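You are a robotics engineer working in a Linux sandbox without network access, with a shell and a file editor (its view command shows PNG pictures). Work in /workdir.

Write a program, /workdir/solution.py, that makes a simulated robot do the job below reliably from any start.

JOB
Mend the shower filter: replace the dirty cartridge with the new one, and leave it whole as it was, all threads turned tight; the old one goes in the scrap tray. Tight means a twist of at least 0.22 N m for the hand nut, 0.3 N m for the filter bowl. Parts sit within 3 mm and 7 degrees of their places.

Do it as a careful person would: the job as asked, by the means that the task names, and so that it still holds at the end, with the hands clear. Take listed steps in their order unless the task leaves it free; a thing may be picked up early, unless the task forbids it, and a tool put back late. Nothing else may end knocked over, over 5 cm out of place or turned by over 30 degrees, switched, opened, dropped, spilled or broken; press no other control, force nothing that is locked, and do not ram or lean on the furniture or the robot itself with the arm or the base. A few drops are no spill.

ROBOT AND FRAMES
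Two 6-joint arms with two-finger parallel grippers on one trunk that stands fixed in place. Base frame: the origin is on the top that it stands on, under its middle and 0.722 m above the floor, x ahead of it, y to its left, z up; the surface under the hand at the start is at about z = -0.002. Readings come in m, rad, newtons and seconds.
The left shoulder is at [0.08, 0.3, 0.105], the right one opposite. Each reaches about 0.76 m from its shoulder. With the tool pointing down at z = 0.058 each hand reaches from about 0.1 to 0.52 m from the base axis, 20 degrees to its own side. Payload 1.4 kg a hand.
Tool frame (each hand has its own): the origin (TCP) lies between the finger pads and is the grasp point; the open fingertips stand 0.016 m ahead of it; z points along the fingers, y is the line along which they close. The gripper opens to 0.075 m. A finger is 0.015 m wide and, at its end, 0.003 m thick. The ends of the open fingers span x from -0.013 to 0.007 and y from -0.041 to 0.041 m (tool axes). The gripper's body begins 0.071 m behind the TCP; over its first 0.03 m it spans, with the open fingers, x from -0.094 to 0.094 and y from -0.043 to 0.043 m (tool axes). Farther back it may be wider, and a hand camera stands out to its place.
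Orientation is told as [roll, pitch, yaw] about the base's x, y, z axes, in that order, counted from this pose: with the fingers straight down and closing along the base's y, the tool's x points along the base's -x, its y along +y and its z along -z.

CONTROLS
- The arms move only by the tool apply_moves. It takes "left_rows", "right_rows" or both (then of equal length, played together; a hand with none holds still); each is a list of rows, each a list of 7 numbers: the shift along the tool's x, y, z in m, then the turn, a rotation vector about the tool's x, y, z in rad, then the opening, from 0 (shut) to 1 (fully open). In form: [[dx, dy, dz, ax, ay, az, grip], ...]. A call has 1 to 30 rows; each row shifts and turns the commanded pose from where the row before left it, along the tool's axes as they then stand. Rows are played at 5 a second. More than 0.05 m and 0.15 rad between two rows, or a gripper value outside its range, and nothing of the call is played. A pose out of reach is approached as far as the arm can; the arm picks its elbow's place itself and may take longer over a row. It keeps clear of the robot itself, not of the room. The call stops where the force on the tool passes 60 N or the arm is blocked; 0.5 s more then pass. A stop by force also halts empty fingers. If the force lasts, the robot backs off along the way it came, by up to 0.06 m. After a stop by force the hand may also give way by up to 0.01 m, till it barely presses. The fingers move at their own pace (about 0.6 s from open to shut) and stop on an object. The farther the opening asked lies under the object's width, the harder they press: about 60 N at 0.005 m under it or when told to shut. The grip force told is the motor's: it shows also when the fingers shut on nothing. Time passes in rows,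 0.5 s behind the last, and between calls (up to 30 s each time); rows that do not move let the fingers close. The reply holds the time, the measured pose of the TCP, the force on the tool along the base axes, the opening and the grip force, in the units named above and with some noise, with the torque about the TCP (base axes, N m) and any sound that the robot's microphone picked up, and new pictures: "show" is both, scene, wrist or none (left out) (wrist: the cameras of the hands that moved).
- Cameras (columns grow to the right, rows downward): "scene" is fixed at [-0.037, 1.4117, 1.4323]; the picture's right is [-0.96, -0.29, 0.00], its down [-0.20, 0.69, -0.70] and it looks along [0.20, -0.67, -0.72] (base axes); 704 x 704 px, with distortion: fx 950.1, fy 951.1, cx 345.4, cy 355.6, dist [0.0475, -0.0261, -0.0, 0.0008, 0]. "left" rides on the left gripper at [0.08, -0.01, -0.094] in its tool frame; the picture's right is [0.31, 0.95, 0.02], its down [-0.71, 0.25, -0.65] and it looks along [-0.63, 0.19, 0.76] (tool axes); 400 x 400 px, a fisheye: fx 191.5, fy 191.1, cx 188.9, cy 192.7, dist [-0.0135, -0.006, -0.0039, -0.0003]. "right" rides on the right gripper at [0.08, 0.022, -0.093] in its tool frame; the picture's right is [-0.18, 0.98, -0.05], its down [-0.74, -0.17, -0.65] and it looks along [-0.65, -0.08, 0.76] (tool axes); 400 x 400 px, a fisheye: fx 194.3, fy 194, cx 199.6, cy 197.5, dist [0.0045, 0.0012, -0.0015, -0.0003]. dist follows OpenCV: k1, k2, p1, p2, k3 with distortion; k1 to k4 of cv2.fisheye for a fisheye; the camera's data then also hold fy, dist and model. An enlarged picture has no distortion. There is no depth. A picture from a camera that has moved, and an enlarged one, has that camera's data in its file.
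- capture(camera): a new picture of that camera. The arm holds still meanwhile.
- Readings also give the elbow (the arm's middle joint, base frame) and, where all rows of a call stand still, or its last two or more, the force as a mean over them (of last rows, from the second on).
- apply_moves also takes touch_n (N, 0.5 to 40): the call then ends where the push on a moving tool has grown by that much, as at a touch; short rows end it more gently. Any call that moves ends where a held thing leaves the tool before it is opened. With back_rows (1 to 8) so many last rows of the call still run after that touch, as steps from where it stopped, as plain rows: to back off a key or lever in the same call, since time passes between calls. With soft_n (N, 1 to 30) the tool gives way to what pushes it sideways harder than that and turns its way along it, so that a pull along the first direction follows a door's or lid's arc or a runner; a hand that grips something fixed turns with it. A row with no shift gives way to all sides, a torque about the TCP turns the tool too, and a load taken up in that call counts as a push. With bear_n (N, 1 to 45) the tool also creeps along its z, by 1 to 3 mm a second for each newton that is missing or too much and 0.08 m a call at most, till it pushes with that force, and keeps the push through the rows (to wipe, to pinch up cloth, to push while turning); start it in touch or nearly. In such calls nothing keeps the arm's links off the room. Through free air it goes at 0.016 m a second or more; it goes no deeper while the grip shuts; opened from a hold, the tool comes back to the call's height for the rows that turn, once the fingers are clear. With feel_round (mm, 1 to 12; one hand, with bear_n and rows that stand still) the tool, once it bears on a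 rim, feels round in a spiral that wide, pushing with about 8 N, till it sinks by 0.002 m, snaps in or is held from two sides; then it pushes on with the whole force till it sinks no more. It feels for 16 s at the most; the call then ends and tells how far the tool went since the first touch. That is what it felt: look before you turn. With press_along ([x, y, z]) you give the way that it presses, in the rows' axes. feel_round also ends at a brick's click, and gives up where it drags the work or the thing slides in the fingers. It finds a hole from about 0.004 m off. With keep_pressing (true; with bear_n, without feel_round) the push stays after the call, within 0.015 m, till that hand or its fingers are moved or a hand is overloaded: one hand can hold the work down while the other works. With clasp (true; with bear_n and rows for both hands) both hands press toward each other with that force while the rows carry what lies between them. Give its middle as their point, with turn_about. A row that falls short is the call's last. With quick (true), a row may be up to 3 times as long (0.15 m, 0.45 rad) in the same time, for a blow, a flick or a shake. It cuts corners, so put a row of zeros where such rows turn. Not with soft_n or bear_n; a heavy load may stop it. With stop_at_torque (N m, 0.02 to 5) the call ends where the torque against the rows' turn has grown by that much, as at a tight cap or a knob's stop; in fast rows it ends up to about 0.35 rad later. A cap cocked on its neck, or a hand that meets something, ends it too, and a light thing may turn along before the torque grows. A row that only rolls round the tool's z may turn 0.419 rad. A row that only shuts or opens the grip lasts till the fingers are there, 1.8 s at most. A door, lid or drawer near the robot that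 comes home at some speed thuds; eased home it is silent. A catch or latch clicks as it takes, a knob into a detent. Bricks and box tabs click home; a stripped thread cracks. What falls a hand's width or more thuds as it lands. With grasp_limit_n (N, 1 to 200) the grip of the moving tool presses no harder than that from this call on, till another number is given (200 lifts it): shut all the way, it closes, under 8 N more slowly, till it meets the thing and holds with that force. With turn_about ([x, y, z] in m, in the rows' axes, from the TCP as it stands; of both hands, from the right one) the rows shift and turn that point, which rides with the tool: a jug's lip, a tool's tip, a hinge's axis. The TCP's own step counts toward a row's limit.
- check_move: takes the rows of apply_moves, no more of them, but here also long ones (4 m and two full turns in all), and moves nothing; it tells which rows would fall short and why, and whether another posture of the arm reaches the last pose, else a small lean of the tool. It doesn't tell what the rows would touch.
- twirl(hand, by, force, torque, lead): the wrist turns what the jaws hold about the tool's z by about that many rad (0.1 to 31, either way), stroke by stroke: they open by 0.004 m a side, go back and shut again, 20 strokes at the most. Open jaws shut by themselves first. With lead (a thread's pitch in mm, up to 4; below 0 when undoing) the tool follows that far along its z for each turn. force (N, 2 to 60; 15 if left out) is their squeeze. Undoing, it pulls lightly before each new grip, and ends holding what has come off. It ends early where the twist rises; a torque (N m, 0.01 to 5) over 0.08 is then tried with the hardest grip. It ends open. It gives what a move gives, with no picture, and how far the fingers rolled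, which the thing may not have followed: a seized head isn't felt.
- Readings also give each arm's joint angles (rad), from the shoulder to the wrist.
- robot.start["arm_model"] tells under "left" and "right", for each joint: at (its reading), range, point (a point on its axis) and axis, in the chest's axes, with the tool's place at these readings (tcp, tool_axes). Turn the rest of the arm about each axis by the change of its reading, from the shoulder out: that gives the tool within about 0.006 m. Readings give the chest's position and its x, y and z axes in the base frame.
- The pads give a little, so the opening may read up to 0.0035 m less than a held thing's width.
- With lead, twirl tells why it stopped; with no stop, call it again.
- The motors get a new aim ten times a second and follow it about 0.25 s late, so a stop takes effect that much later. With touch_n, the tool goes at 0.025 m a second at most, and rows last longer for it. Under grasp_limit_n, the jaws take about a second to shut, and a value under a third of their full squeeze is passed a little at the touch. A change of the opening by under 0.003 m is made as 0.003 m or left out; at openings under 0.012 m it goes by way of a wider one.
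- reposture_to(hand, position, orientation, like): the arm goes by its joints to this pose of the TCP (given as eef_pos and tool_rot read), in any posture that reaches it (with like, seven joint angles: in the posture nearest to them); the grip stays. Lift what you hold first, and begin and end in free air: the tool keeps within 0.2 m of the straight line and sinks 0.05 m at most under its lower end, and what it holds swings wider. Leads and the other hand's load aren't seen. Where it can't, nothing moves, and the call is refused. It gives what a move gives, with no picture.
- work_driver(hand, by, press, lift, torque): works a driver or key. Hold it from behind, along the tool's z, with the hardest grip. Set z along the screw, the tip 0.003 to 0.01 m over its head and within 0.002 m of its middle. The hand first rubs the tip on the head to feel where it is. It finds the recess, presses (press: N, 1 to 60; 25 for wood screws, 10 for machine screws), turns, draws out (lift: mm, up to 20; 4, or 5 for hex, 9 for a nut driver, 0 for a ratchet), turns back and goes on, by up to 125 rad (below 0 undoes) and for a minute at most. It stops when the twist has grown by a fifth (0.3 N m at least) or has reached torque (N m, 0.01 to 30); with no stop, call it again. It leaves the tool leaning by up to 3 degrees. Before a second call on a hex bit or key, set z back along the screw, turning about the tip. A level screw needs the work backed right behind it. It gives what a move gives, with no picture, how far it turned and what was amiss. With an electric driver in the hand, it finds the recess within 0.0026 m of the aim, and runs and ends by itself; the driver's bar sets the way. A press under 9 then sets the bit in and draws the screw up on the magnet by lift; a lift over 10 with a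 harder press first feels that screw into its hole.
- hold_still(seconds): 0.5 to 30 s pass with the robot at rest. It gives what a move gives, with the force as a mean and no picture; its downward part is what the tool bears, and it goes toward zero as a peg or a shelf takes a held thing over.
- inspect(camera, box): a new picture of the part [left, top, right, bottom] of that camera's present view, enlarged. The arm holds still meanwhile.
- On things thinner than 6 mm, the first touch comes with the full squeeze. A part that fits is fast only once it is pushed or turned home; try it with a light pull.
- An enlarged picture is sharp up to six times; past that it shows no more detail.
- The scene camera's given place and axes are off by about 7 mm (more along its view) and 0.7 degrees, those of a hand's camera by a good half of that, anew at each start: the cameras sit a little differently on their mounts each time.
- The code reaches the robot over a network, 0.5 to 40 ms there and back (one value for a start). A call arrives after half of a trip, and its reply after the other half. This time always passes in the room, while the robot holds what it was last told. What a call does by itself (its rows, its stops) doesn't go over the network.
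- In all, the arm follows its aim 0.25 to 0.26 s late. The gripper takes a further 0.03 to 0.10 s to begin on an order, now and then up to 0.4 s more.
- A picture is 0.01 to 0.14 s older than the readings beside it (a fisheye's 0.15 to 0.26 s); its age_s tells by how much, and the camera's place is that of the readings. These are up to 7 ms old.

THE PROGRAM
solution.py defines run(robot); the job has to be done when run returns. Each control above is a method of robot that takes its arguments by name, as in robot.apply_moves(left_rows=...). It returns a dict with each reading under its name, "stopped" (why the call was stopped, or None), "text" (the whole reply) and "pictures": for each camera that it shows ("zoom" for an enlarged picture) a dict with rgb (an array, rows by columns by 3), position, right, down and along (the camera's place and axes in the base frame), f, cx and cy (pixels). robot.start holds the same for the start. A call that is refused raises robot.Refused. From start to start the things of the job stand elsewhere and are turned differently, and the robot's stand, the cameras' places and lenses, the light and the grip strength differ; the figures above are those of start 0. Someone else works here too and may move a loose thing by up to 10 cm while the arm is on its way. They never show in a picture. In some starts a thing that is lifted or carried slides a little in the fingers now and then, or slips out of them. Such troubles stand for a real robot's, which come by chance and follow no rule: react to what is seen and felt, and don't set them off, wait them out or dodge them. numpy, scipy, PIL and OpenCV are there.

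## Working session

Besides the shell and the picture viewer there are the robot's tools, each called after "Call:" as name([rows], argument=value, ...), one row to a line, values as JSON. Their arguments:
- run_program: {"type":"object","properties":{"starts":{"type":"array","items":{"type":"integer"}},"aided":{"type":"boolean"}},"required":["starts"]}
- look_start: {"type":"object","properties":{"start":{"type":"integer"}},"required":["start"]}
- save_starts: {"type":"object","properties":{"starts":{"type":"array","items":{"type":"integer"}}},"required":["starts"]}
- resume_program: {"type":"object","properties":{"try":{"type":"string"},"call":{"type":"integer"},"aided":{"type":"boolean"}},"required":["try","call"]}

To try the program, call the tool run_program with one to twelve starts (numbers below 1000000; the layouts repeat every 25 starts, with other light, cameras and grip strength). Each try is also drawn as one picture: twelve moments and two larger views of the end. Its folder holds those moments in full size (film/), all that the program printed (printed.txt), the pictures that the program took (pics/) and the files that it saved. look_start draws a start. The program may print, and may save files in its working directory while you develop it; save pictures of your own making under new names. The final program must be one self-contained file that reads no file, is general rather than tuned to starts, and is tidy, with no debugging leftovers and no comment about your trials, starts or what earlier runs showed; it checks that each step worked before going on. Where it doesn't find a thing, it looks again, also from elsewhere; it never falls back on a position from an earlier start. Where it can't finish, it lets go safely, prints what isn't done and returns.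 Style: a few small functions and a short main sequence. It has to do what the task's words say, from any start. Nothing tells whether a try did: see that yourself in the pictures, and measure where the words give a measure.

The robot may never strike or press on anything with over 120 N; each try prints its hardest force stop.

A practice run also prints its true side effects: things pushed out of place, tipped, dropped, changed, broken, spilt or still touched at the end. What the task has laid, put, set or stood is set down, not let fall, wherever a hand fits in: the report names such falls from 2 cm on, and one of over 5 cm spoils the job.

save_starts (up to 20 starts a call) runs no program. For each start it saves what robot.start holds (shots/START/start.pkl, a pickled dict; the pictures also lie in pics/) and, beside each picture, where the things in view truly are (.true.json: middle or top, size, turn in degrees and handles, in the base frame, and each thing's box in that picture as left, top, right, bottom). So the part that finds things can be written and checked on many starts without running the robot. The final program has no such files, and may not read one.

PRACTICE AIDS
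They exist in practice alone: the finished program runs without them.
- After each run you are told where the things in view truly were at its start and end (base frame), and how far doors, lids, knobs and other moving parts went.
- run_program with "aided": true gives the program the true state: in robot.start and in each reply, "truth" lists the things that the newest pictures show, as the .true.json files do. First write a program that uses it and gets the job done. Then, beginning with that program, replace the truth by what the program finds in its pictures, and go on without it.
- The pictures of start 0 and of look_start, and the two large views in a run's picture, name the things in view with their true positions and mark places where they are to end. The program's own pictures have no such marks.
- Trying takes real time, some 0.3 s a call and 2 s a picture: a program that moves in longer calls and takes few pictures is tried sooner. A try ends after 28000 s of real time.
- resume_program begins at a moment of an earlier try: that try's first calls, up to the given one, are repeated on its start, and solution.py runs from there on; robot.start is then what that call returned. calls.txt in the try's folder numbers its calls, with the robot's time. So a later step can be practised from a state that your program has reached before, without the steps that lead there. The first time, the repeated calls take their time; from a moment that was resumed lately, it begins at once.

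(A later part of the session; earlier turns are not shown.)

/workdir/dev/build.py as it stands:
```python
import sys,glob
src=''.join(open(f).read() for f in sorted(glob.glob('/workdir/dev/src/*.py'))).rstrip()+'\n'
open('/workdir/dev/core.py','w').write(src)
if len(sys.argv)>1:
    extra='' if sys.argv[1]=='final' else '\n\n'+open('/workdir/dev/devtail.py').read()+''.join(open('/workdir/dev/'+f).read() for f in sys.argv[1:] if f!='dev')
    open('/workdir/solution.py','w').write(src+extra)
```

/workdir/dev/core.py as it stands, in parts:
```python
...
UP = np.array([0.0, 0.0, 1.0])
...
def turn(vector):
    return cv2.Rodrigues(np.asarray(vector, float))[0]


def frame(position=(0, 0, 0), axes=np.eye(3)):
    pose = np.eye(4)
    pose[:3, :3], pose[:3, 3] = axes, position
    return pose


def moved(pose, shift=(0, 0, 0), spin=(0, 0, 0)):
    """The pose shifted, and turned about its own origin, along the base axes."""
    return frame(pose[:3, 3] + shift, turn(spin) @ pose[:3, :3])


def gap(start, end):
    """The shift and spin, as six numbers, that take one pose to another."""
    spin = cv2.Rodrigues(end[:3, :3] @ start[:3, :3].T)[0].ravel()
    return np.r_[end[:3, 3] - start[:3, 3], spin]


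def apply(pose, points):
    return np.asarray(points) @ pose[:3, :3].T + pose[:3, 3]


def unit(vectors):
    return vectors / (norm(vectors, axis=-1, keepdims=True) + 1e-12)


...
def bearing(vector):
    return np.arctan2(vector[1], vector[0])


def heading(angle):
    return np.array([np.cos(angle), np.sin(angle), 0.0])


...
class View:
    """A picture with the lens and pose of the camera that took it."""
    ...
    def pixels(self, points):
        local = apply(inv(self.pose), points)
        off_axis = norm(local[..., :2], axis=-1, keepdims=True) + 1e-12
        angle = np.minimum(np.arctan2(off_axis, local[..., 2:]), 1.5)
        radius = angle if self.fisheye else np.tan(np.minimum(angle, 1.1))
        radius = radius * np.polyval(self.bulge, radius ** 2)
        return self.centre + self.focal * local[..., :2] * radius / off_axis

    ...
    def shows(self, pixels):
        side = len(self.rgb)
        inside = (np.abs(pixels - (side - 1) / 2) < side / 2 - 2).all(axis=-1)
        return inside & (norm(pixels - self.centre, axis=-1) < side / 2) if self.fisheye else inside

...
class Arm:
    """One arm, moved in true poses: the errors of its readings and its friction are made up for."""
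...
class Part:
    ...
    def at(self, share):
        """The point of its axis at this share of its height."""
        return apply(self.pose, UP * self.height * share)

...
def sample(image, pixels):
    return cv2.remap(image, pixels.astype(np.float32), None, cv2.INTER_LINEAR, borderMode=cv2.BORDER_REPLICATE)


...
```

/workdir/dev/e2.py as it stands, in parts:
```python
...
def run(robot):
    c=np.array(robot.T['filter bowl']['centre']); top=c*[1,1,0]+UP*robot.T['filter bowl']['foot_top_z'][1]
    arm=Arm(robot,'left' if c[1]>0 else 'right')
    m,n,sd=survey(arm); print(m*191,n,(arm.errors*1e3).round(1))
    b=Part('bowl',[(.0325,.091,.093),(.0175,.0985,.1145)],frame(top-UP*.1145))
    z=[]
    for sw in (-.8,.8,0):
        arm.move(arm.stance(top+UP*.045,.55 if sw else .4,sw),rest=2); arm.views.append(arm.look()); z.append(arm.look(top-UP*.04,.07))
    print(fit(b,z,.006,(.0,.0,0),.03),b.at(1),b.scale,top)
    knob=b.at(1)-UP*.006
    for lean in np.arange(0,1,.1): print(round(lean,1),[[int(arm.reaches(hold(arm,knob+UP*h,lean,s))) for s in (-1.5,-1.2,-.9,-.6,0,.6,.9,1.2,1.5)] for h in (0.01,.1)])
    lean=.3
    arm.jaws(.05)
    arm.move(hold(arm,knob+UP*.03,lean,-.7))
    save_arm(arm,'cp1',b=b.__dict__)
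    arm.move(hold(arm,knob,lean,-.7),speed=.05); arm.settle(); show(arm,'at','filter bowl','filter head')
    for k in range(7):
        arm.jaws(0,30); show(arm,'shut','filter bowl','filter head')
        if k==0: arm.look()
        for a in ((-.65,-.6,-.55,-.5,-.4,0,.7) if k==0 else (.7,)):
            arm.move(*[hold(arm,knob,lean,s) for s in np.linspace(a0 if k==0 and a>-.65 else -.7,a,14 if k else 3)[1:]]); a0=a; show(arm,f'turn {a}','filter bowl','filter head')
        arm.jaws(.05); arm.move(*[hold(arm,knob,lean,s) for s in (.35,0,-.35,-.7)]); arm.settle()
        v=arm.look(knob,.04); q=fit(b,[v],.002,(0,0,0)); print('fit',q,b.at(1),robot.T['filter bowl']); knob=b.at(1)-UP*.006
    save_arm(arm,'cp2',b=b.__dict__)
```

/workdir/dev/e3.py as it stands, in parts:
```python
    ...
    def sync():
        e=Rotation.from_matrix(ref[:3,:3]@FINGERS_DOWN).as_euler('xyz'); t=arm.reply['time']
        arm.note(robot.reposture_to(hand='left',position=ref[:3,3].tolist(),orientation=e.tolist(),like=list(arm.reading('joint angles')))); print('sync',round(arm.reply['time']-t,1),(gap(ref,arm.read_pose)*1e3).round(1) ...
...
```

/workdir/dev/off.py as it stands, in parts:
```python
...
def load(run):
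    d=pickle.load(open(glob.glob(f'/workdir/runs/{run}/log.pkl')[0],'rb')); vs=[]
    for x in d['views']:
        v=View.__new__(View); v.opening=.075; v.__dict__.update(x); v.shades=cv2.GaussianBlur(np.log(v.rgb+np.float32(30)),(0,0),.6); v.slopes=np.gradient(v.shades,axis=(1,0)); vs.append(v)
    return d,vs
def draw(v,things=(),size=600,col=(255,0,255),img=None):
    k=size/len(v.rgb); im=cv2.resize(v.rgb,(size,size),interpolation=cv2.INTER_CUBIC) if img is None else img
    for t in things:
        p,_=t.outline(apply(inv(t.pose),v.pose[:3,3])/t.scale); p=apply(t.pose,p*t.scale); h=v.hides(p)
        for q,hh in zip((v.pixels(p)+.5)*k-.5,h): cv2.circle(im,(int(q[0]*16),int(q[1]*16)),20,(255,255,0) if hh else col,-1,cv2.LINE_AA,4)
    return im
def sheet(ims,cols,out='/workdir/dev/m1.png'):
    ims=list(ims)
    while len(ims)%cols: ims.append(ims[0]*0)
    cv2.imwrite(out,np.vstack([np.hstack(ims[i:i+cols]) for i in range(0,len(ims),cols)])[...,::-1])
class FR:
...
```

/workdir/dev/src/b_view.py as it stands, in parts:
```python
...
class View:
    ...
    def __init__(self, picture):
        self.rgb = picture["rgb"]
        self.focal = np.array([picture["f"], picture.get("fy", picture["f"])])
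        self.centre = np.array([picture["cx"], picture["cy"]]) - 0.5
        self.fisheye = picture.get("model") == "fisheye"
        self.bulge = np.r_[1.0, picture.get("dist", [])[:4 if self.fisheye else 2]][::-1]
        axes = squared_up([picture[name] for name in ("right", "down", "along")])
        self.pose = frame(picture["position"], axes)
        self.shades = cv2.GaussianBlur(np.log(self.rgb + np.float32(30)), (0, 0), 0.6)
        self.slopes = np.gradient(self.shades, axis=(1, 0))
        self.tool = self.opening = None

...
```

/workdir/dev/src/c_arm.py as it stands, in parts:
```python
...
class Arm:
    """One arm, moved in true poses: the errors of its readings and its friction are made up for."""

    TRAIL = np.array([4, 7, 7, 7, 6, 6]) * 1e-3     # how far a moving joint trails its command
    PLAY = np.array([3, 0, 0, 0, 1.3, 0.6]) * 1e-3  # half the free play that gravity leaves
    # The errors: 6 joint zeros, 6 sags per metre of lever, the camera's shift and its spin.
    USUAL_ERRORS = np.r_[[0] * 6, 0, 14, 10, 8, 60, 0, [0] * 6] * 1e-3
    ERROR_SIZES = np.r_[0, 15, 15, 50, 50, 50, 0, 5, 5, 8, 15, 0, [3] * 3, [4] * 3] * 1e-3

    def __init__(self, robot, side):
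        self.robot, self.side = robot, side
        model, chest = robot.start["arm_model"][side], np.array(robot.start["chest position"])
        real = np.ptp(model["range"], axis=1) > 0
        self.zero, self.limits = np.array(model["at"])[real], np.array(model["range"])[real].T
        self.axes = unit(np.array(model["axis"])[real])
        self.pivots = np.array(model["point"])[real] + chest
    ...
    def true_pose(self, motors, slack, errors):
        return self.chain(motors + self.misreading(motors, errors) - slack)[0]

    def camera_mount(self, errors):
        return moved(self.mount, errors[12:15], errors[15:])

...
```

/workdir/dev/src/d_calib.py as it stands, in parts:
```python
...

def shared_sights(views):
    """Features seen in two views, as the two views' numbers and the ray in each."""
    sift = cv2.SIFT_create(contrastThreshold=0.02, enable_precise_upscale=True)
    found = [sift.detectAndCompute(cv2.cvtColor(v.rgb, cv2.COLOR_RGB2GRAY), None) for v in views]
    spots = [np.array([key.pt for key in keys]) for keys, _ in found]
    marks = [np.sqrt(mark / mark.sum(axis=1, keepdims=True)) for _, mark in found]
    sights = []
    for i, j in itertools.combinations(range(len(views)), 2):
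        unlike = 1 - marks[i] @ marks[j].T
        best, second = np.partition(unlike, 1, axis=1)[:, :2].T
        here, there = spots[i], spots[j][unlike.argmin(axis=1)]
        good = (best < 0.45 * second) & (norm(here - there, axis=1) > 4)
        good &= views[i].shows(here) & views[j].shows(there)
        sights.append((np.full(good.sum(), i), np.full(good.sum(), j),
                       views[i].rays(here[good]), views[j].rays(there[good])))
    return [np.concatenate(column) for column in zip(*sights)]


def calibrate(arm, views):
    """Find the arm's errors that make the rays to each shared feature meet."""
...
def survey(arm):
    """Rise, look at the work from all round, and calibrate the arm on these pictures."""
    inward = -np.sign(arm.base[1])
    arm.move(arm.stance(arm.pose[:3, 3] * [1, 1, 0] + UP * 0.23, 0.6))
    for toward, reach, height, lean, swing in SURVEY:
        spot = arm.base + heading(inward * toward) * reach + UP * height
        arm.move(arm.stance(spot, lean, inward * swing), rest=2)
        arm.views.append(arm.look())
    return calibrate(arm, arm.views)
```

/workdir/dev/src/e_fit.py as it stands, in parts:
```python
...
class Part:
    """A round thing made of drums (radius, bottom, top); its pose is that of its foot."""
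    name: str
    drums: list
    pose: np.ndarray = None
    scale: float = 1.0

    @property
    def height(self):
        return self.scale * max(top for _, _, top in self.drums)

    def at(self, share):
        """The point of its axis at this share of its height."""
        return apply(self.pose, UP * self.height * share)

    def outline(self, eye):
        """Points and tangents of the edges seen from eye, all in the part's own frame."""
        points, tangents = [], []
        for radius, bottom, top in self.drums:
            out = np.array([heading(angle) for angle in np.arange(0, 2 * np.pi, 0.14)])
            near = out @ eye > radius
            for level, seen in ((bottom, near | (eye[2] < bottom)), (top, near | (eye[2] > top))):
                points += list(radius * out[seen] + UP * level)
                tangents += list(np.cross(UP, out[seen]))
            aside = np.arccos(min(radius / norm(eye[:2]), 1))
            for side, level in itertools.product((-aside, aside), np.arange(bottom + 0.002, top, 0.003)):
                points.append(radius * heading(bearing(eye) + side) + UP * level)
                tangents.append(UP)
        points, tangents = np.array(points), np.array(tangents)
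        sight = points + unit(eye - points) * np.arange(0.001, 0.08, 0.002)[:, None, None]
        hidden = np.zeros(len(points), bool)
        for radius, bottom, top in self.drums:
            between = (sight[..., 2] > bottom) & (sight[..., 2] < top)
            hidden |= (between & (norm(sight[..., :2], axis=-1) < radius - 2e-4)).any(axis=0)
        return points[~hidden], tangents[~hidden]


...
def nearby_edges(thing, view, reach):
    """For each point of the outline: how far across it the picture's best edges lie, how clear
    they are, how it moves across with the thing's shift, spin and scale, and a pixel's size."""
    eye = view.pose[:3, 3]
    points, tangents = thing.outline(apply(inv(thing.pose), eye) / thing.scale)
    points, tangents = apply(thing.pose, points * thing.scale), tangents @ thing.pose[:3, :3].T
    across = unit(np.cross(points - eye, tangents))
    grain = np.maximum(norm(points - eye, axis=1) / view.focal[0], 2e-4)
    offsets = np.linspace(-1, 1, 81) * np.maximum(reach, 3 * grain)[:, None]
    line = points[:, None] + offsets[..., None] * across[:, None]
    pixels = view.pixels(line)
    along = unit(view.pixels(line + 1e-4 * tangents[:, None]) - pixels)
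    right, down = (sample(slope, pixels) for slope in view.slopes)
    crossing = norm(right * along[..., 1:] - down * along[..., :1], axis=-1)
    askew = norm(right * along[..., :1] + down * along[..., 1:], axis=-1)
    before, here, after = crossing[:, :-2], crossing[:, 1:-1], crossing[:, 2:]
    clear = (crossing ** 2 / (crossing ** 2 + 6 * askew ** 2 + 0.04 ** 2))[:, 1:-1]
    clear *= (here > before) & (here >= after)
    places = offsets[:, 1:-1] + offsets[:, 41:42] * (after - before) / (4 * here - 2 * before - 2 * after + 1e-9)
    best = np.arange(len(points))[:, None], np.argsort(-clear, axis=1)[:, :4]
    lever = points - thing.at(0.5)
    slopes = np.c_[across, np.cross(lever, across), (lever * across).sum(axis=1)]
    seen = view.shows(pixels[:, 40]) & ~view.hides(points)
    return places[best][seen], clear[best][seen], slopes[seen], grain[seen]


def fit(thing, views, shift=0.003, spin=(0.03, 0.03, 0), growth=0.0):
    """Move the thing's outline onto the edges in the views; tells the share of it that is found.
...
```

```bash
cd /workdir; cat $(ls -d runs/* | tail -1)/out.txt | cut -c1-260
```

```text
probe [-0.3  0.6  3.7 -3.2 -8.9 -5.2]
probe [-0.6  0.8  4.2 -3.2 -8.9 -5.2]
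probe [-0.3  1.1  4.6 -2.6 -9.8 -5.2]
probe [-0.5  1.3  5.1 -1.  -8.8 -4.7]
probe [-0.9  1.2  3.6 -1.5 -7.9 -4.7]
probe [-0.8  0.7  3.5 -2.6 -6.2 -4.7]
zero [-0.8  0.7  3.4 -2.6 -6.2 -4.7] [ 1.3 -0.2  2.8 -1.5 -7.9 -4.7]
zero [ 1.3 -0.2  2.7 -1.5 -7.9 -4.7] [-0.4 -0.   0.2 -3.6 -4.5 -3.7]
zero [-0.4 -0.   0.2 -3.6 -4.5 -3.7] [  1.7   0.7   3.4   0.1 -10.5  -3.7]
small [-0.5 -0.7 -2.1 -6.2 -0.3 -3.7] [  2.    0.4   4.5   0.1 -10.5  -3.7]
small [-0.9 -0.4 -2.7 -6.2 -0.3 -2.7] [ 0.3  0.2  2.  -3.6 -4.5 -4.7]
small [-1.2 -1.  -2.8 -7.8  2.3 -4.7] [ 0.5  1.8  3.7 -1.5 -7.9 -4.7]
sync 0.8 [ 0.9  0.8  3.4 -1.5 -7.9 -4.7]
[-1.7  0.2  0.5 -6.2 -0.3 -3.7]
yaw [  0.9  -0.1   0.3 -10.5   3.  -10.2] [ 1.4  0.7  3.6 -1.7 -2.1 -5. ]
yaw [-0.  -0.4  0.4 -6.2  3.3 -2.2] [ 0.1  0.3  4.4  1.2 -8.6 -2.2]
yaw [-0.3  0.3 -0.5 -3.2  4.  -4.5] [-0.6  1.4  3.9 -0.9 -5.2 -1.2]
sync 0.7 [-0.6  0.4  2.5 -2.5 -2.7 -2.2]
[ 2.6 -0.2  2.8 -2.6 -6.2 -2.7]
grip [ 3.   0.8  1.   1.8 -5.9 -1.7] [ 0.6  0.2  2.5 -6.2 -0.3 -3.7]
grip [ 1.1 -0.6  2.3 -4.6  0.7 -3.2] [-0.2 -0.9  2.1 -3.5 -1.  -3.2]
grip [-0.5 -1.4  1.3 -3.8  1.3 -2. ] [ 1.1 -0.5  5.  -3.2 -8.9 -5.2]
sync 0.7 [-0.  -0.7  2.9 -5.8 -4.7 -4.2]
[ 0.1 -1.3  2.  -6.6 -5.2 -4.5]
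sync 0.7 [-0.  -0.9  2.  -6.6 -5.2 -3.5]
[-0.  -0.5  3.6 -5.6 -6.9 -4.5]
sync 0.7 [ 0.2 -0.2  2.6 -5.6 -6.9 -4.5]
[ 0.3  1.3  4.8 -3.1 -8.9 -3.2]
sync 0.7 [-0.5  0.9  2.9 -5.3 -5.5 -3.2]
[ 1.1  0.4  3.4 -0.4 -9.6 -3.7]
real time 154 cpu 1
```

```bash
cd /workdir/dev
cat > t3.py <<'EOF'
from off import *
ims=[]
for r,s in (('008*','left'),('007_start9','left'),('007_start3','right')):
    d,vs=load(r); arm=Arm(FR(d['log'][0][2]),s)
    m=np.mean([v.rgb for v in vs[:12]],0); m=(255*(m/255)**.6).astype(np.uint8)
    k=6; im=cv2.resize(m,None,fx=k,fy=k,interpolation=cv2.INTER_CUBIC); v=arm.lens; v.pose=arm.mount; print(arm.mount[:3,3])
    for sg in (1,-1):
        pts=np.array([[.006,.0375,-.02],[.006,.0375,.016],[-.006,.0375,.016],[-.016,.0375,0],[-.03,.0375,-.02]])*[1,sg,1]
        cv2.polylines(im,[((v.pixels(pts)+.5)*k).astype(np.int32)],False,(255,0,255),1)
    c=((v.pixels(np.zeros(3))+.5)*k).astype(int); ims.append(im[c[1]-200:c[1]+250,c[0]-600:c[0]+600])
sheet(ims,1)
EOF
python3 t3.py
```

```text
[ 0.08   -0.0155 -0.0974]
[ 0.0846 -0.0129 -0.0971]
[ 0.0839  0.0131 -0.0949]
```

View /workdir/dev/m1.png

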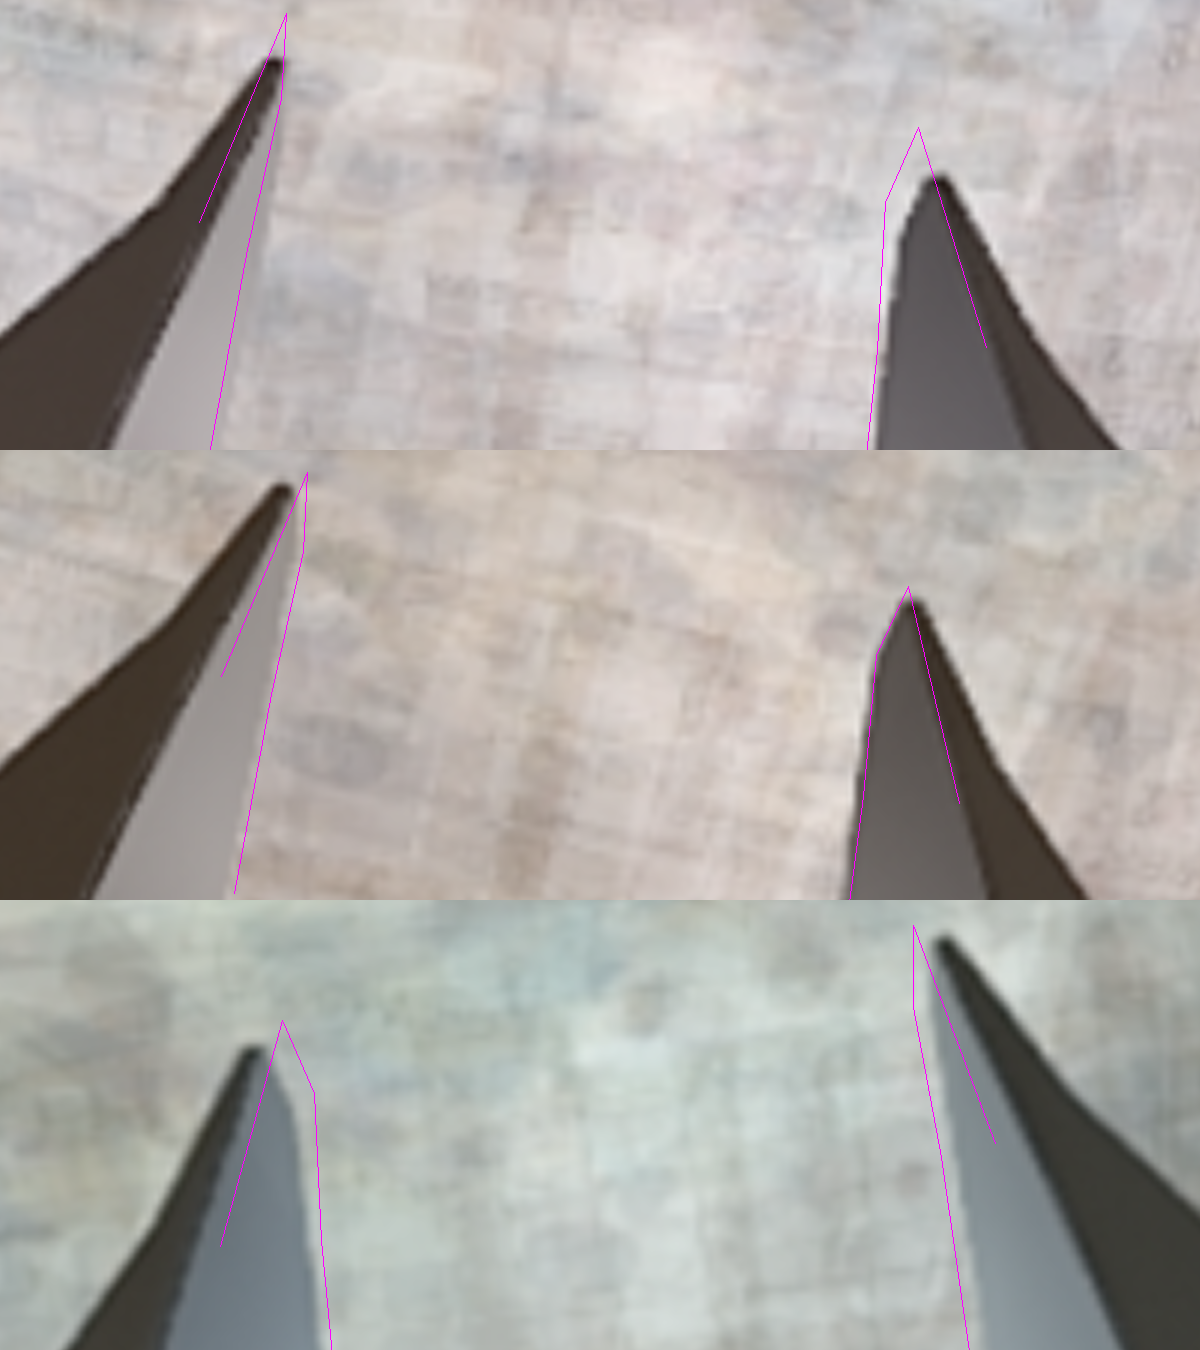

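```bash
cd /workdir/dev; python3 - <<'EOF'
p='/workdir/dev/src/e_fit.py'; s=open(p).read()
s=s.replace('''    """A round thing made of drums (radius, bottom, top); its pose is that of its foot."""
    name: str
    drums: list
    pose: np.ndarray = None
    scale: float = 1.0
''','''    """A thing made of drums (radius, bottom, top) and of chains of straight edges."""
    name: str
    drums: tuple = ()
    pose: np.ndarray = None
    scale: float = 1.0
    chains: tuple = ()
''')
s=s.replace("max(top for _, _, top in self.drums)","max([top for _, _, top in self.drums], default=0)")
s=s.replace('''        points, tangents = [], []
''','''        points, tangents = [], []
        for chain in map(np.array, self.chains):
            for start, end in zip(chain, chain[1:]):
                count = min(int(norm(end - start) / 0.002) + 2, 25)
                points += list(np.linspace(start, end, count + 2)[1:-1])
                tangents += [unit(end - start)] * count
''')
open(p,'w').write(s)
EOF
python3 build.py
cat > t3.py <<'EOF'
from off import *
from scipy.optimize import least_squares
V=[]
def mk(start,s,rgb=None):
    arm=Arm(FR(start),s); pic=dict(start['pictures'][s])
    if rgb is not None: pic['rgb']=rgb
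    v=View(pic); v.pose=arm.mount; v.w=start[s+'_gripper_width']; V.append(v)
for r,s in (('008*','left'),('007_start9','left'),('007_start1','left'),('007_start3','right')):
    d,vs=load(r); mk(d['log'][0][2],s,np.mean([v.rgb for v in vs[:12]],0).astype(np.uint8))
for f in sorted(glob.glob('/workdir/shots/*/start.pkl')):
    st=pickle.load(open(f,'rb'))
    for s in ('left','right'): mk(st,s)
print(len(V),min(v.w for v in V),max(v.w for v in V))
def chains(p):
    x0,z0,t,y1,z1,y2,x2,x4,x5,x3=p
    a=np.array([[x3,0,-.04],[x0,0,z0],[x0,t,z0],[x0,y1,z1],[x2,y2,-.04]]); b=np.array([[x4,0,.008],[x5,0,-.03]])
    return [(c+[0,.0375,0])*[1,sg,1] for c in (a,b) for sg in (1,-1)]
p=np.array([.004,.015,.0025,.006,-.016,.018,.004,-.011,-.037,.004])
S=np.zeros((len(V),3))
def pts(p):
    P=[];T=[]
    for c in chains(p):
        for a,b,n in zip(c,c[1:],(25,4,16,14) if len(c)>2 else (22,)): P+=list(np.linspace(a,b,n+2)[1:-1]); T+=[unit(b-a)]*n
    return np.array(P),np.array(T)
class W(Part):
    def outline(s,eye): return pts(p)
for it in range(5):
    obs=[];Q=[]
    for i,v in enumerate(V):
        w=W('f',pose=frame()); Q.append(fit(w,[v],.004,(0,0,0))); S[i]=w.pose[:3,3]
        pl,cl,sl,gr=nearby_edges(w,v,.003); sc=cl/(1+(pl/(.002 if it<2 else .0007))**2); k=sc.argmax(1); n=np.arange(len(k)); P,T=pts(p); assert len(P)==len(k)
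        obs.append((P+S[i]+sl[:,:3]*pl[n,k][:,None],sc[n,k]))
    def res(x):
        P,T=pts(x[:10]); s=x[10:].reshape(-1,3); r=[]
        for v,(E,w),si in zip(V,obs,s):
            eye=v.pose[:3,3]; r.append((unit(np.cross(P+si-eye,T))*(E-eye)).sum(1)*w/.0004)
        return np.r_[np.concatenate(r),s.ravel()/.006,(x[:10]-p)/.01]
    o=least_squares(res,np.r_[p,S.ravel()],x_scale=1e-3,loss='soft_l1',max_nfev=8); p=o.x[:10]; S=o.x[10:].reshape(-1,3)
    print((p*1e3).round(2),np.round(np.percentile(Q,[0,10,50,100]),2),(S.mean(0)*1e3).round(2),(S.std(0)*1e3).round(2))
print((S[:4]*1e3).round(1)); C=np.array([v.pose[:3,:3].T@s for v,s in zip(V,S)]); print('cam axes',C.mean(0)*1e3,C.std(0)*1e3,np.abs(C).max(0)*1e3)
ims=[]
for i in (0,3,8,21):
    w=W('f',pose=frame(S[i])); im=draw(V[i],[w],1600); c=(V[i].pixels(np.zeros(3))*4).astype(int); ims.append(im[c[1]-130:c[1]+300,c[0]-480:c[0]+480])
sheet(ims,2)
EOF
python3 t3.py
```

```text
52 0.0749 0.0752
[  5.43  16.3    1.81   6.89 -13.35  17.33   6.36 -10.16 -37.13   7.94] [0.24 0.37 0.47 0.52] [ 0.01  0.18 -0.05] [2.55 2.41 2.89]
[  5.82  15.95   1.71   7.02 -13.44  16.89   7.11  -9.9  -36.88   8.54] [0.33 0.46 0.57 0.64] [ 0.    0.13 -0.07] [3.01 2.29 2.97]
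[  5.9   15.77   1.66   7.02 -13.62  17.     7.    -9.9  -36.92   8.44] [0.33 0.46 0.58 0.66] [-0.01  0.12 -0.04] [2.94 2.29 2.71]
[  5.94  15.6    1.66   7.02 -13.71  16.99   7.02  -9.96 -36.94   8.4 ] [0.33 0.46 0.57 0.66] [-0.02  0.13 -0.04] [2.97 2.29 2.71]
[  5.97  15.41   1.67   7.01 -13.76  16.97   7.04  -9.98 -36.93   8.39] [0.32 0.48 0.58 0.65] [-0.02  0.12 -0.04] [2.98 2.29 2.72]
[[-2.7  1.4 -1.2]
 [-0.1 -0.9  0.6]
 [-2.2  1.1 -0.8]
 [ 3.3  0.6 -4.1]]
cam axes [ 0.0458  0.1876 -0.0072] [2.2796 2.1573 3.4126] [7.1414 4.3624 6.5789]
```

View /workdir/dev/m1.png

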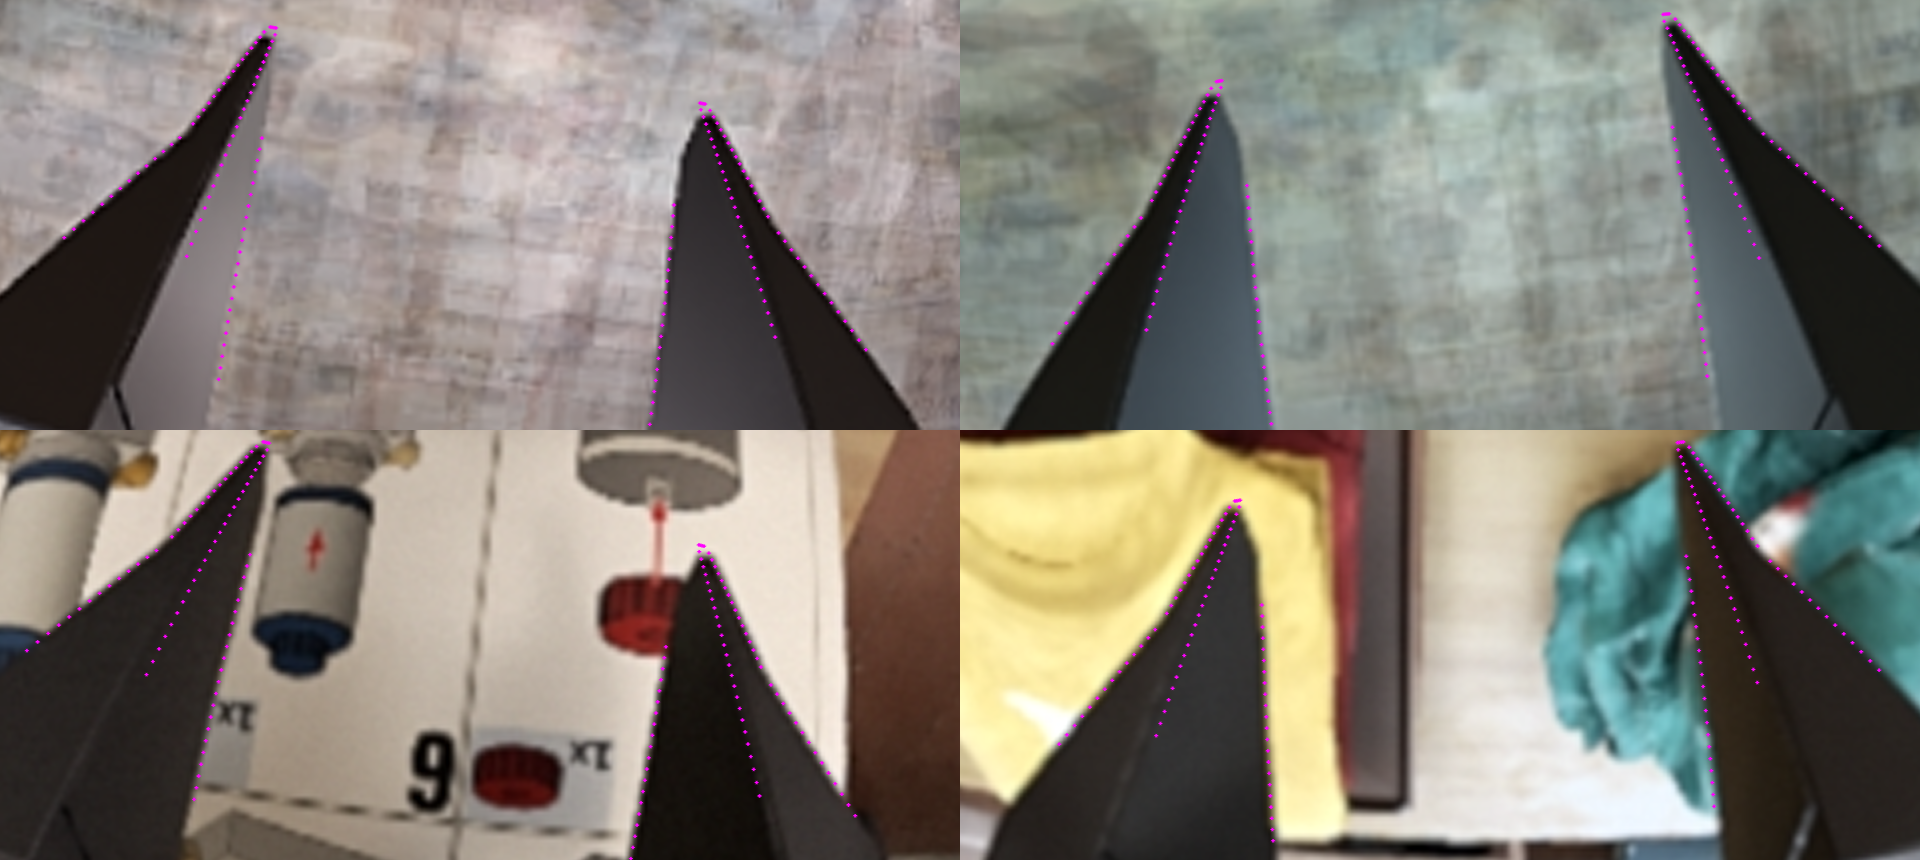

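```bash
cd /workdir/dev; python3 - <<'EOF'
p='/workdir/dev/src/b_view.py'; s=open(p).read()
s=s.replace("np.log(self.rgb + np.float32(30))","self.rgb / np.float32(255)")
open(p,'w').write(s)
p='/workdir/dev/off.py'; s=open(p).read()
s=s.replace("np.log(v.rgb+np.float32(30))","v.rgb/np.float32(255)")
open(p,'w').write(s)
p='/workdir/dev/src/e_fit.py'; s=open(p).read()
s=s.replace("0.04 ** 2","0.016 ** 2")
open(p,'w').write(s)
p='/workdir/dev/t3.py'; s=open(p).read()
s=s.replace("p=np.array([.004,.015,.0025,.006,-.016,.018,.004,-.011,-.037,.004])","p=np.array([.006,.0125,.0022,.007,-.0137,.022,.007,-.010,-.047,.009])").replace("-.04]","-.053]").replace("[x5,0,-.03]","[x5,0,-.045]").replace("(25,4,16,14)","(25,8,16,20)").replace("range(5)","range(7)")
s=s[:s.index("ims=[]")]+'''
for r,s in (('008*','left'),('007_start9','left'),('007_start1','left'),('007_start3','right')):
    d,vs=load(r); out=[]; V=[]
    for v in vs[:12]:
        mk(d['log'][0][2],s,v.rgb); w=W('f',pose=frame()); fit(w,V[-1:],.004,(0,0,0)); out.append(w.pose[:3,3]*1e3)
    w=W('f',pose=frame()); fit(w,V,.004,(0,0,0)); w2=Part('f',(),frame(),1,chains(p)); fit(w2,V,.004,(0,0,0))
    print(r,np.median(out,0),np.std(out,0),w.pose[:3,3]*1e3,w2.pose[:3,3]*1e3)
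'''
open(p,'w').write(s)
EOF
python3 build.py; python3 t3.py
```

```text
52 0.0749 0.0752
[  6.11  12.84   2.23   7.01 -13.68  22.09   7.44 -10.78 -47.95   9.55] [0.31 0.45 0.56 0.67] [-0.01  0.05 -0.01] [3.01 2.34 3.14]
[  6.15  12.75   2.23   6.97 -13.7   21.98   7.57 -10.98 -47.9    9.63] [0.35 0.46 0.58 0.69] [-0.01  0.04 -0.03] [3.01 2.35 3.23]
[  6.17  12.67   2.23   6.97 -13.77  22.22   7.34 -10.97 -48.13   9.43] [0.34 0.46 0.57 0.69] [-0.    0.05 -0.02] [2.92 2.35 2.91]
[  6.18  12.64   2.24   6.99 -13.82  22.38   7.19 -10.93 -48.24   9.35] [0.34 0.46 0.58 0.68] [-0.    0.05 -0.03] [2.92 2.35 2.92]
[  6.17  12.63   2.24   6.99 -13.8   22.48   7.09 -10.9  -48.31   9.32] [0.33 0.47 0.59 0.68] [-0.    0.05 -0.03] [2.93 2.35 2.92]
[  6.16  12.64   2.24   7.   -13.81  22.53   7.03 -10.89 -48.35   9.3 ] [0.34 0.47 0.59 0.68] [-0.    0.05 -0.03] [2.93 2.35 2.93]
[  6.16  12.64   2.25   7.   -13.81  22.55   7.01 -10.89 -48.36   9.29] [0.34 0.47 0.59 0.68] [-0.    0.05 -0.03] [2.93 2.36 2.92]
[[-2.5  1.4 -1.9]
 [ 0.1 -0.9  0.2]
 [-2.2  1.1 -0.9]
 [ 3.4  0.8 -4.4]]
cam axes [-0.0145  0.1814 -0.0044] [2.3253 2.2196 3.5092] [7.138  4.2279 7.2334]
008* [-2.603   1.4199 -1.4519] [0.0817 0.0194 0.1494] [-2.5965  1.4169 -1.5698] [-2.6442  1.4369 -1.414 ]
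007_start9 [-0.0887 -0.8594  0.6113] [0.0878 0.039  0.2353] [-0.1311 -0.846   0.7405] [-0.2001 -0.8115  0.9312]
007_start1 [-2.1722  1.1271 -0.8583] [0.0802 0.0548 0.2613] [-2.1959  1.1352 -0.8882] [-2.2344  1.1576 -1.0085]
007_start3 [ 3.1543  0.7779 -3.8055] [0.1073 0.0541 0.3017] [ 3.6471  0.8603 -5.0785] [ 3.6481  0.8957 -5.0726]
```

```bash
cd /workdir/dev; python3 - <<'EOF'
p='/workdir/dev/src/c_arm.py'; s=open(p).read()
s=s.replace("[3] * 3, [4] * 3]","[0.4] * 3, [5] * 3]")
s=s.replace("return moved(self.mount, errors[12:15], errors[15:])","return frame(errors[12:15], turn(errors[15:])) @ self.mount")
open(p,'w').write(s)
p='/workdir/dev/src/d_calib.py'; s=open(p).read()
s=s.replace('''def shared_sights(views):''','''# The edges of an open finger that stand against the background, in the tool's frame, in mm.
FINGER = [[(6.2, 37.5, 12.6), (6.2, 39.75, 12.6), (6.2, 44.5, -13.8), (7, 60.05, -53)],
          [(-10.9, 37.5, 8), (-48.4, 37.5, -45)]]


def find_mount(arm, views):
    """Correct the camera's place on the hand by where it sees the open fingers."""
    chains = [np.array(chain) * [1, side, 1] / 1000 for chain in FINGER for side in (1, -1)]
    fingers = Part("fingers", pose=frame(), chains=chains)
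    for view in views:
        view.pose, view.tool = arm.mount, None
    fit(fingers, views, shift=0.004, spin=(0.005, 0.005, 0.005))
    arm.mount = inv(fingers.pose) @ arm.mount


def shared_sights(views):''')
s=s.replace("    return calibrate(arm, arm.views)","    find_mount(arm, arm.views)\n    return calibrate(arm, arm.views)")
open(p,'w').write(s)
EOF
mv src/d_calib.py src/f_calib.py; python3 build.py
cat > t4.py <<'EOF'
from off import *
for r,s,zi in (('008*','left',(13,15,17)),('007_start9','left',(13,16,19)),('007_start1','left',(13,16,19)),('007_start3','right',(13,16,19))):
    d,vs=load(r); arm=Arm(FR(d['log'][0][2]),s); m0=arm.mount; find_mount(arm,vs[:12]); print(r,gap(frame(),arm.mount@inv(m0))*1e3)
    T=vs[13].truth['filter bowl']; s_=T['size'][2]/.1143
    for use in (vs[:12],[v for v in vs if v.fisheye and v.opening>.07]):
        m,n,sd=calibrate(arm,use); print(len(use),round(m*191,3),n,(arm.errors*1e3).round(1)); 
        for v in vs: v.tool=arm.true_pose(v.motors,v.slack,arm.errors); v.pose=v.tool@arm.camera_mount(arm.errors)
        b=Part('bowl',[(.0325,.091,.093),(.0175,.0985,.1145)],frame([*T['centre'][:2],T['foot_top_z'][1]-.1145]))
        q=fit(b,[vs[i] for i in zi],.006,(.05,.05,0) if 'start1' in r else (0,0,0),.03); print('    ',round(q,2),((b.at(1)-[*T['centre'][:2],T['foot_top_z'][1]])*1e3).round(1),round(b.scale/s_,3),round(s_,3))
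    print((sd*1e3).round(1))
EOF
python3 t4.py
```

```text
008* [ 2.6702 -1.4932  1.4149  0.0582  0.4476 -1.2857]
12 0.223 2535 [  0.   14.1   4.1 -30.3  27.6 -22.6   0.   21.    9.6   1.7  34.2   0.    0.1   0.    0.3   4.7   2.1  -0. ]
     0.5 [ 6.8  4.1 -7. ] 0.949 1.05
15 0.227 4072 [  0.   13.8   3.4 -29.4  27.5 -23.2   0.   22.4   8.8   1.1  30.8   0.    0.3   0.1   0.2   4.7   2.1  -0.3]
     0.5 [ 6.7  4.2 -7. ] 0.951 1.05
[0.  3.6 8.  5.4 0.3 4.6 0.  3.2 4.3 4.5 8.2 0.  0.3 0.3 0.3 0.6 0.8 4.6]
007_start9 [ 0.1769  0.7802 -0.8619 -0.295  -0.2598 -1.2221]
12 0.244 2740 [  0.    5.4  -4.3  -2.6 -50.3  28.6   0.   21.1   9.7   2.9  53.9   0.    0.2  -0.    0.    4.9  -1.6  -0.1]
     0.54 [ 2.1 -9.2 -0.9] 0.983 0.997
17 0.248 4648 [  0.    2.4  -1.7  -2.3 -50.2  28.1   0.   24.4   9.2   0.5  52.9   0.    0.4   0.1  -0.1   4.2  -2.1  -1. ]
     0.53 [ 1.4 -8.9 -1.2] 0.983 0.997
[0.  3.3 7.1 4.8 0.3 4.6 0.  2.9 4.1 4.4 7.8 0.  0.3 0.3 0.3 0.5 0.8 4.6]
007_start1 [ 2.1706 -1.1268  0.7922 -3.3195 -6.7422 -0.7058]
12 0.24 2619 [  0.    7.9   3.5  30.5 -64.5 -36.9   0.   18.   11.1   8.1  40.4   0.   -0.   -0.    0.1   1.7  -7.1   0.7]
     0.57 [-12.9  -6.1  -6.5] 0.98 0.989
17 0.257 4666 [  0.    8.7   3.9  29.4 -64.5 -38.    0.   19.3  10.1   9.   39.4   0.   -0.1   0.1   0.2   1.1  -6.9  -0.4]
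     0.56 [-12.5  -5.9  -6.8] 0.979 0.989
[0.  3.3 6.7 4.3 0.3 4.6 0.  2.8 4.3 4.4 7.6 0.  0.3 0.3 0.3 0.5 0.8 4.6]
007_start3 [-3.5756 -0.5572  5.012  -6.3934 -0.3638  4.8899]
12 0.25 3894 [  0.    2.8   1.6  40.9 -24.8 -21.7   0.   15.1  11.1   9.3  44.7   0.    0.1   0.1  -0.1   2.8  -0.   -0.7]
     0.58 [-9.3  2.8  0.2] 0.968 1.05
17 0.248 6025 [  0.    2.9  -2.1  44.4 -24.9 -20.2   0.   16.3  10.2   9.   43.6   0.    0.    0.3  -0.1   2.4  -0.3  -2.2]
     0.56 [-9.5  2.8  1.3] 0.967 1.05
[0.  2.6 5.8 3.9 0.2 4.6 0.  2.7 4.1 4.2 6.4 0.  0.3 0.3 0.3 0.5 0.7 4.6]
```

```bash
cd /workdir/dev; cat >> off.py <<'EOF'
def profile(views,pose,rmax=.04,z0=-.01,z1=.13,step=.0002,scale=1.,near=True):
    """mean edge strength for circles (r,z) round the axis + silhouettes (left half: colour of the tangent plane)"""
    R,Z=np.meshgrid(np.arange(step,rmax,step),np.arange(z1,z0,-step)); acc=0;n=1e-9
    for v in views:
        for a in np.arange(0,6.28,.15):
            P=apply(pose,scale*(R[...,None]*heading(a)+Z[...,None]*UP)); px=v.pixels(P); al=unit(v.pixels(P+1e-4*(pose[:3,:3]@heading(a+np.pi/2)))-px)
            r,d=(sample(s,px) for s in v.slopes); c=norm(r*al[...,1:]-d*al[...,:1],axis=-1); k=norm(r*al[...,:1]+d*al[...,1:],axis=-1); ok=v.shows(px)
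            acc=acc+ok*c**2/(c**2+20*k**2+.04**2); n=n+1
    e=acc/n; e=cv2.applyColorMap((255*e/e.max()).astype(np.uint8),cv2.COLORMAP_INFERNO)[...,::-1].copy()
    cols=[]
    for v in views[:1]:
        eye=apply(inv(pose),v.pose[:3,3])/scale
        for sg in (1,-1):
            a=bearing(eye)+sg*np.arccos(np.minimum(R/norm(eye[:2]),1)); P=apply(pose,scale*np.dstack([R*np.cos(a),R*np.sin(a),Z])); cols.append(sample(v.rgb,v.pixels(P)))
    im=np.hstack([e]+cols); W=R.shape[1]
    for z in np.arange(np.ceil(z0*100)/100,z1,.01): y=int((z1-z)/step); cv2.line(im,(0,y),(8,y),(0,255,255)); cv2.putText(im,str(round(z*1e3)),(10,y+4),0,.4,(0,255,255)); im[y,::5]=(0,255,255)
    for k in range(3):
        for r in np.arange(.01,rmax-1e-6,.01): im[::5,k*W+int(round(r/step))-1]=(0,255,255)
    from scipy.ndimage import maximum_filter
    e=acc/n; pk=np.argwhere((e==maximum_filter(e,7))&(e>.45*e.max())); pk=sorted(pk,key=lambda p:-e[tuple(p)])[:10]
    return im,[(round(R[tuple(p)]*1e3,1).item(),round(Z[tuple(p)]*1e3,1).item(),round(e[tuple(p)],2).item()) for p in pk]
EOF
cat > t4.py <<'EOF'
from off import *
ims=[]
for r,s,zi in (('008*','left',(13,15,17)),('007_start9','left',(13,16,19)),('007_start3','right',(13,16,19))):
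    d,vs=load(r); arm=Arm(FR(d['log'][0][2]),s); m0=arm.mount; find_mount(arm,vs[:12])
    T=vs[13].truth['filter bowl']; s_=T['size'][2]/.1143
    m,n,sd=calibrate(arm,[v for v in vs if v.fisheye and v.opening>.07])
    for v in vs: v.tool=arm.true_pose(v.motors,v.slack,arm.errors); v.pose=v.tool@arm.camera_mount(arm.errors)
    b=Part('bowl',[(.0325,.091,.093),(.0175,.0985,.1145)],frame([*T['centre'][:2],T['foot_top_z'][1]-.1145]))
    z=[vs[i] for i in zi]; q=fit(b,z,.006,(0,0,0),.03)
    im,pk=profile(z,frame(b.at(1)-UP*.1145*s_),z0=-.04,z1=.125,scale=s_); ims.append(im[:,:400]); print(r,s_,pk)
sheet(ims,3)
EOF
python3 t4.py
```

```text
Traceback (most recent call last):
  File "/workdir/dev/t4.py", line 10, in <module>
    im,pk=profile(z,frame(b.at(1)-UP*.1145*s_),z0=-.04,z1=.125,scale=s_); ims.append(im[:,:400]); print(r,s_,pk)
          ~~~~~~~^^^^^^^^^^^^^^^^^^^^^^^^^^^^^^^^^^^^^^^^^^^^^^^^^^^^^^^
  File "/workdir/dev/off.py", line 54, in profile
    for z in np.arange(np.ceil(z0*100)/100,z1,.01): y=int((z1-z)/step); cv2.line(im,(0,y),(8,y),(0,255,255)); cv2.putText(im,str(round(z*1e3)),(10,y+4),0,.4,(0,255,255)); im[y,::5]=(0,255,255)
                                                                                                                                                                           ~~^^^^^^^
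IndexError: index 825 is out of bounds for axis 0 with size 825
```

View /workdir/dev/m1.png

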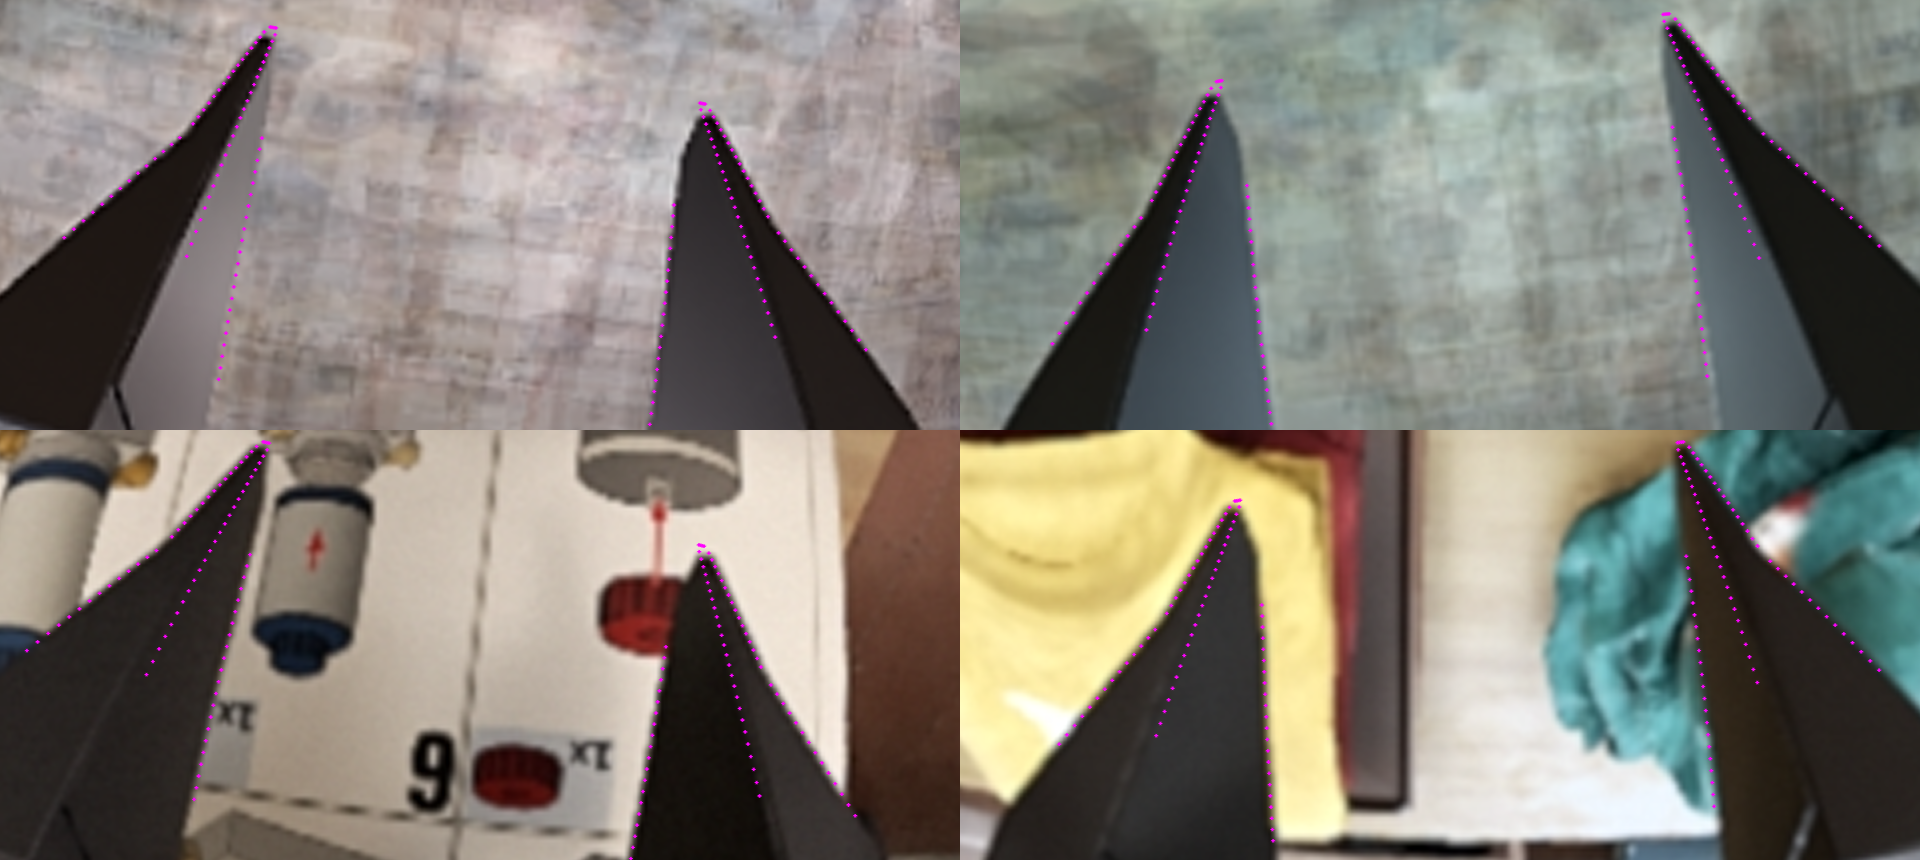

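```bash
cd /workdir/dev; sed -i 's/y=int((z1-z)\/step);/y=min(int((z1-z)\/step),len(im)-1);/' off.py; python3 t4.py
```

```text
008* 1.0498687664041995 [(16.2, 114.6, 0.57), (31.2, 94.4, 0.54), (31.6, 93.4, 0.54), (20.8, 49.2, 0.44), (21.8, 45.0, 0.42), (33.0, -1.0, 0.38), (28.8, 9.6, 0.35), (28.2, 8.4, 0.35), (30.4, 5.2, 0.35), (34.4, 2.0, 0.35)]
007_start9 0.9973753280839895 [(16.0, 114.2, 0.58), (16.8, 113.8, 0.56), (31.8, 93.4, 0.52), (21.8, 48.0, 0.34), (21.6, 68.4, 0.32), (21.8, 43.0, 0.3), (21.8, 73.8, 0.28)]
007_start3 1.0498687664041995 [(15.8, 115.2, 0.59), (16.6, 114.4, 0.58), (31.8, 94.2, 0.54), (22.0, 50.4, 0.28)]
```

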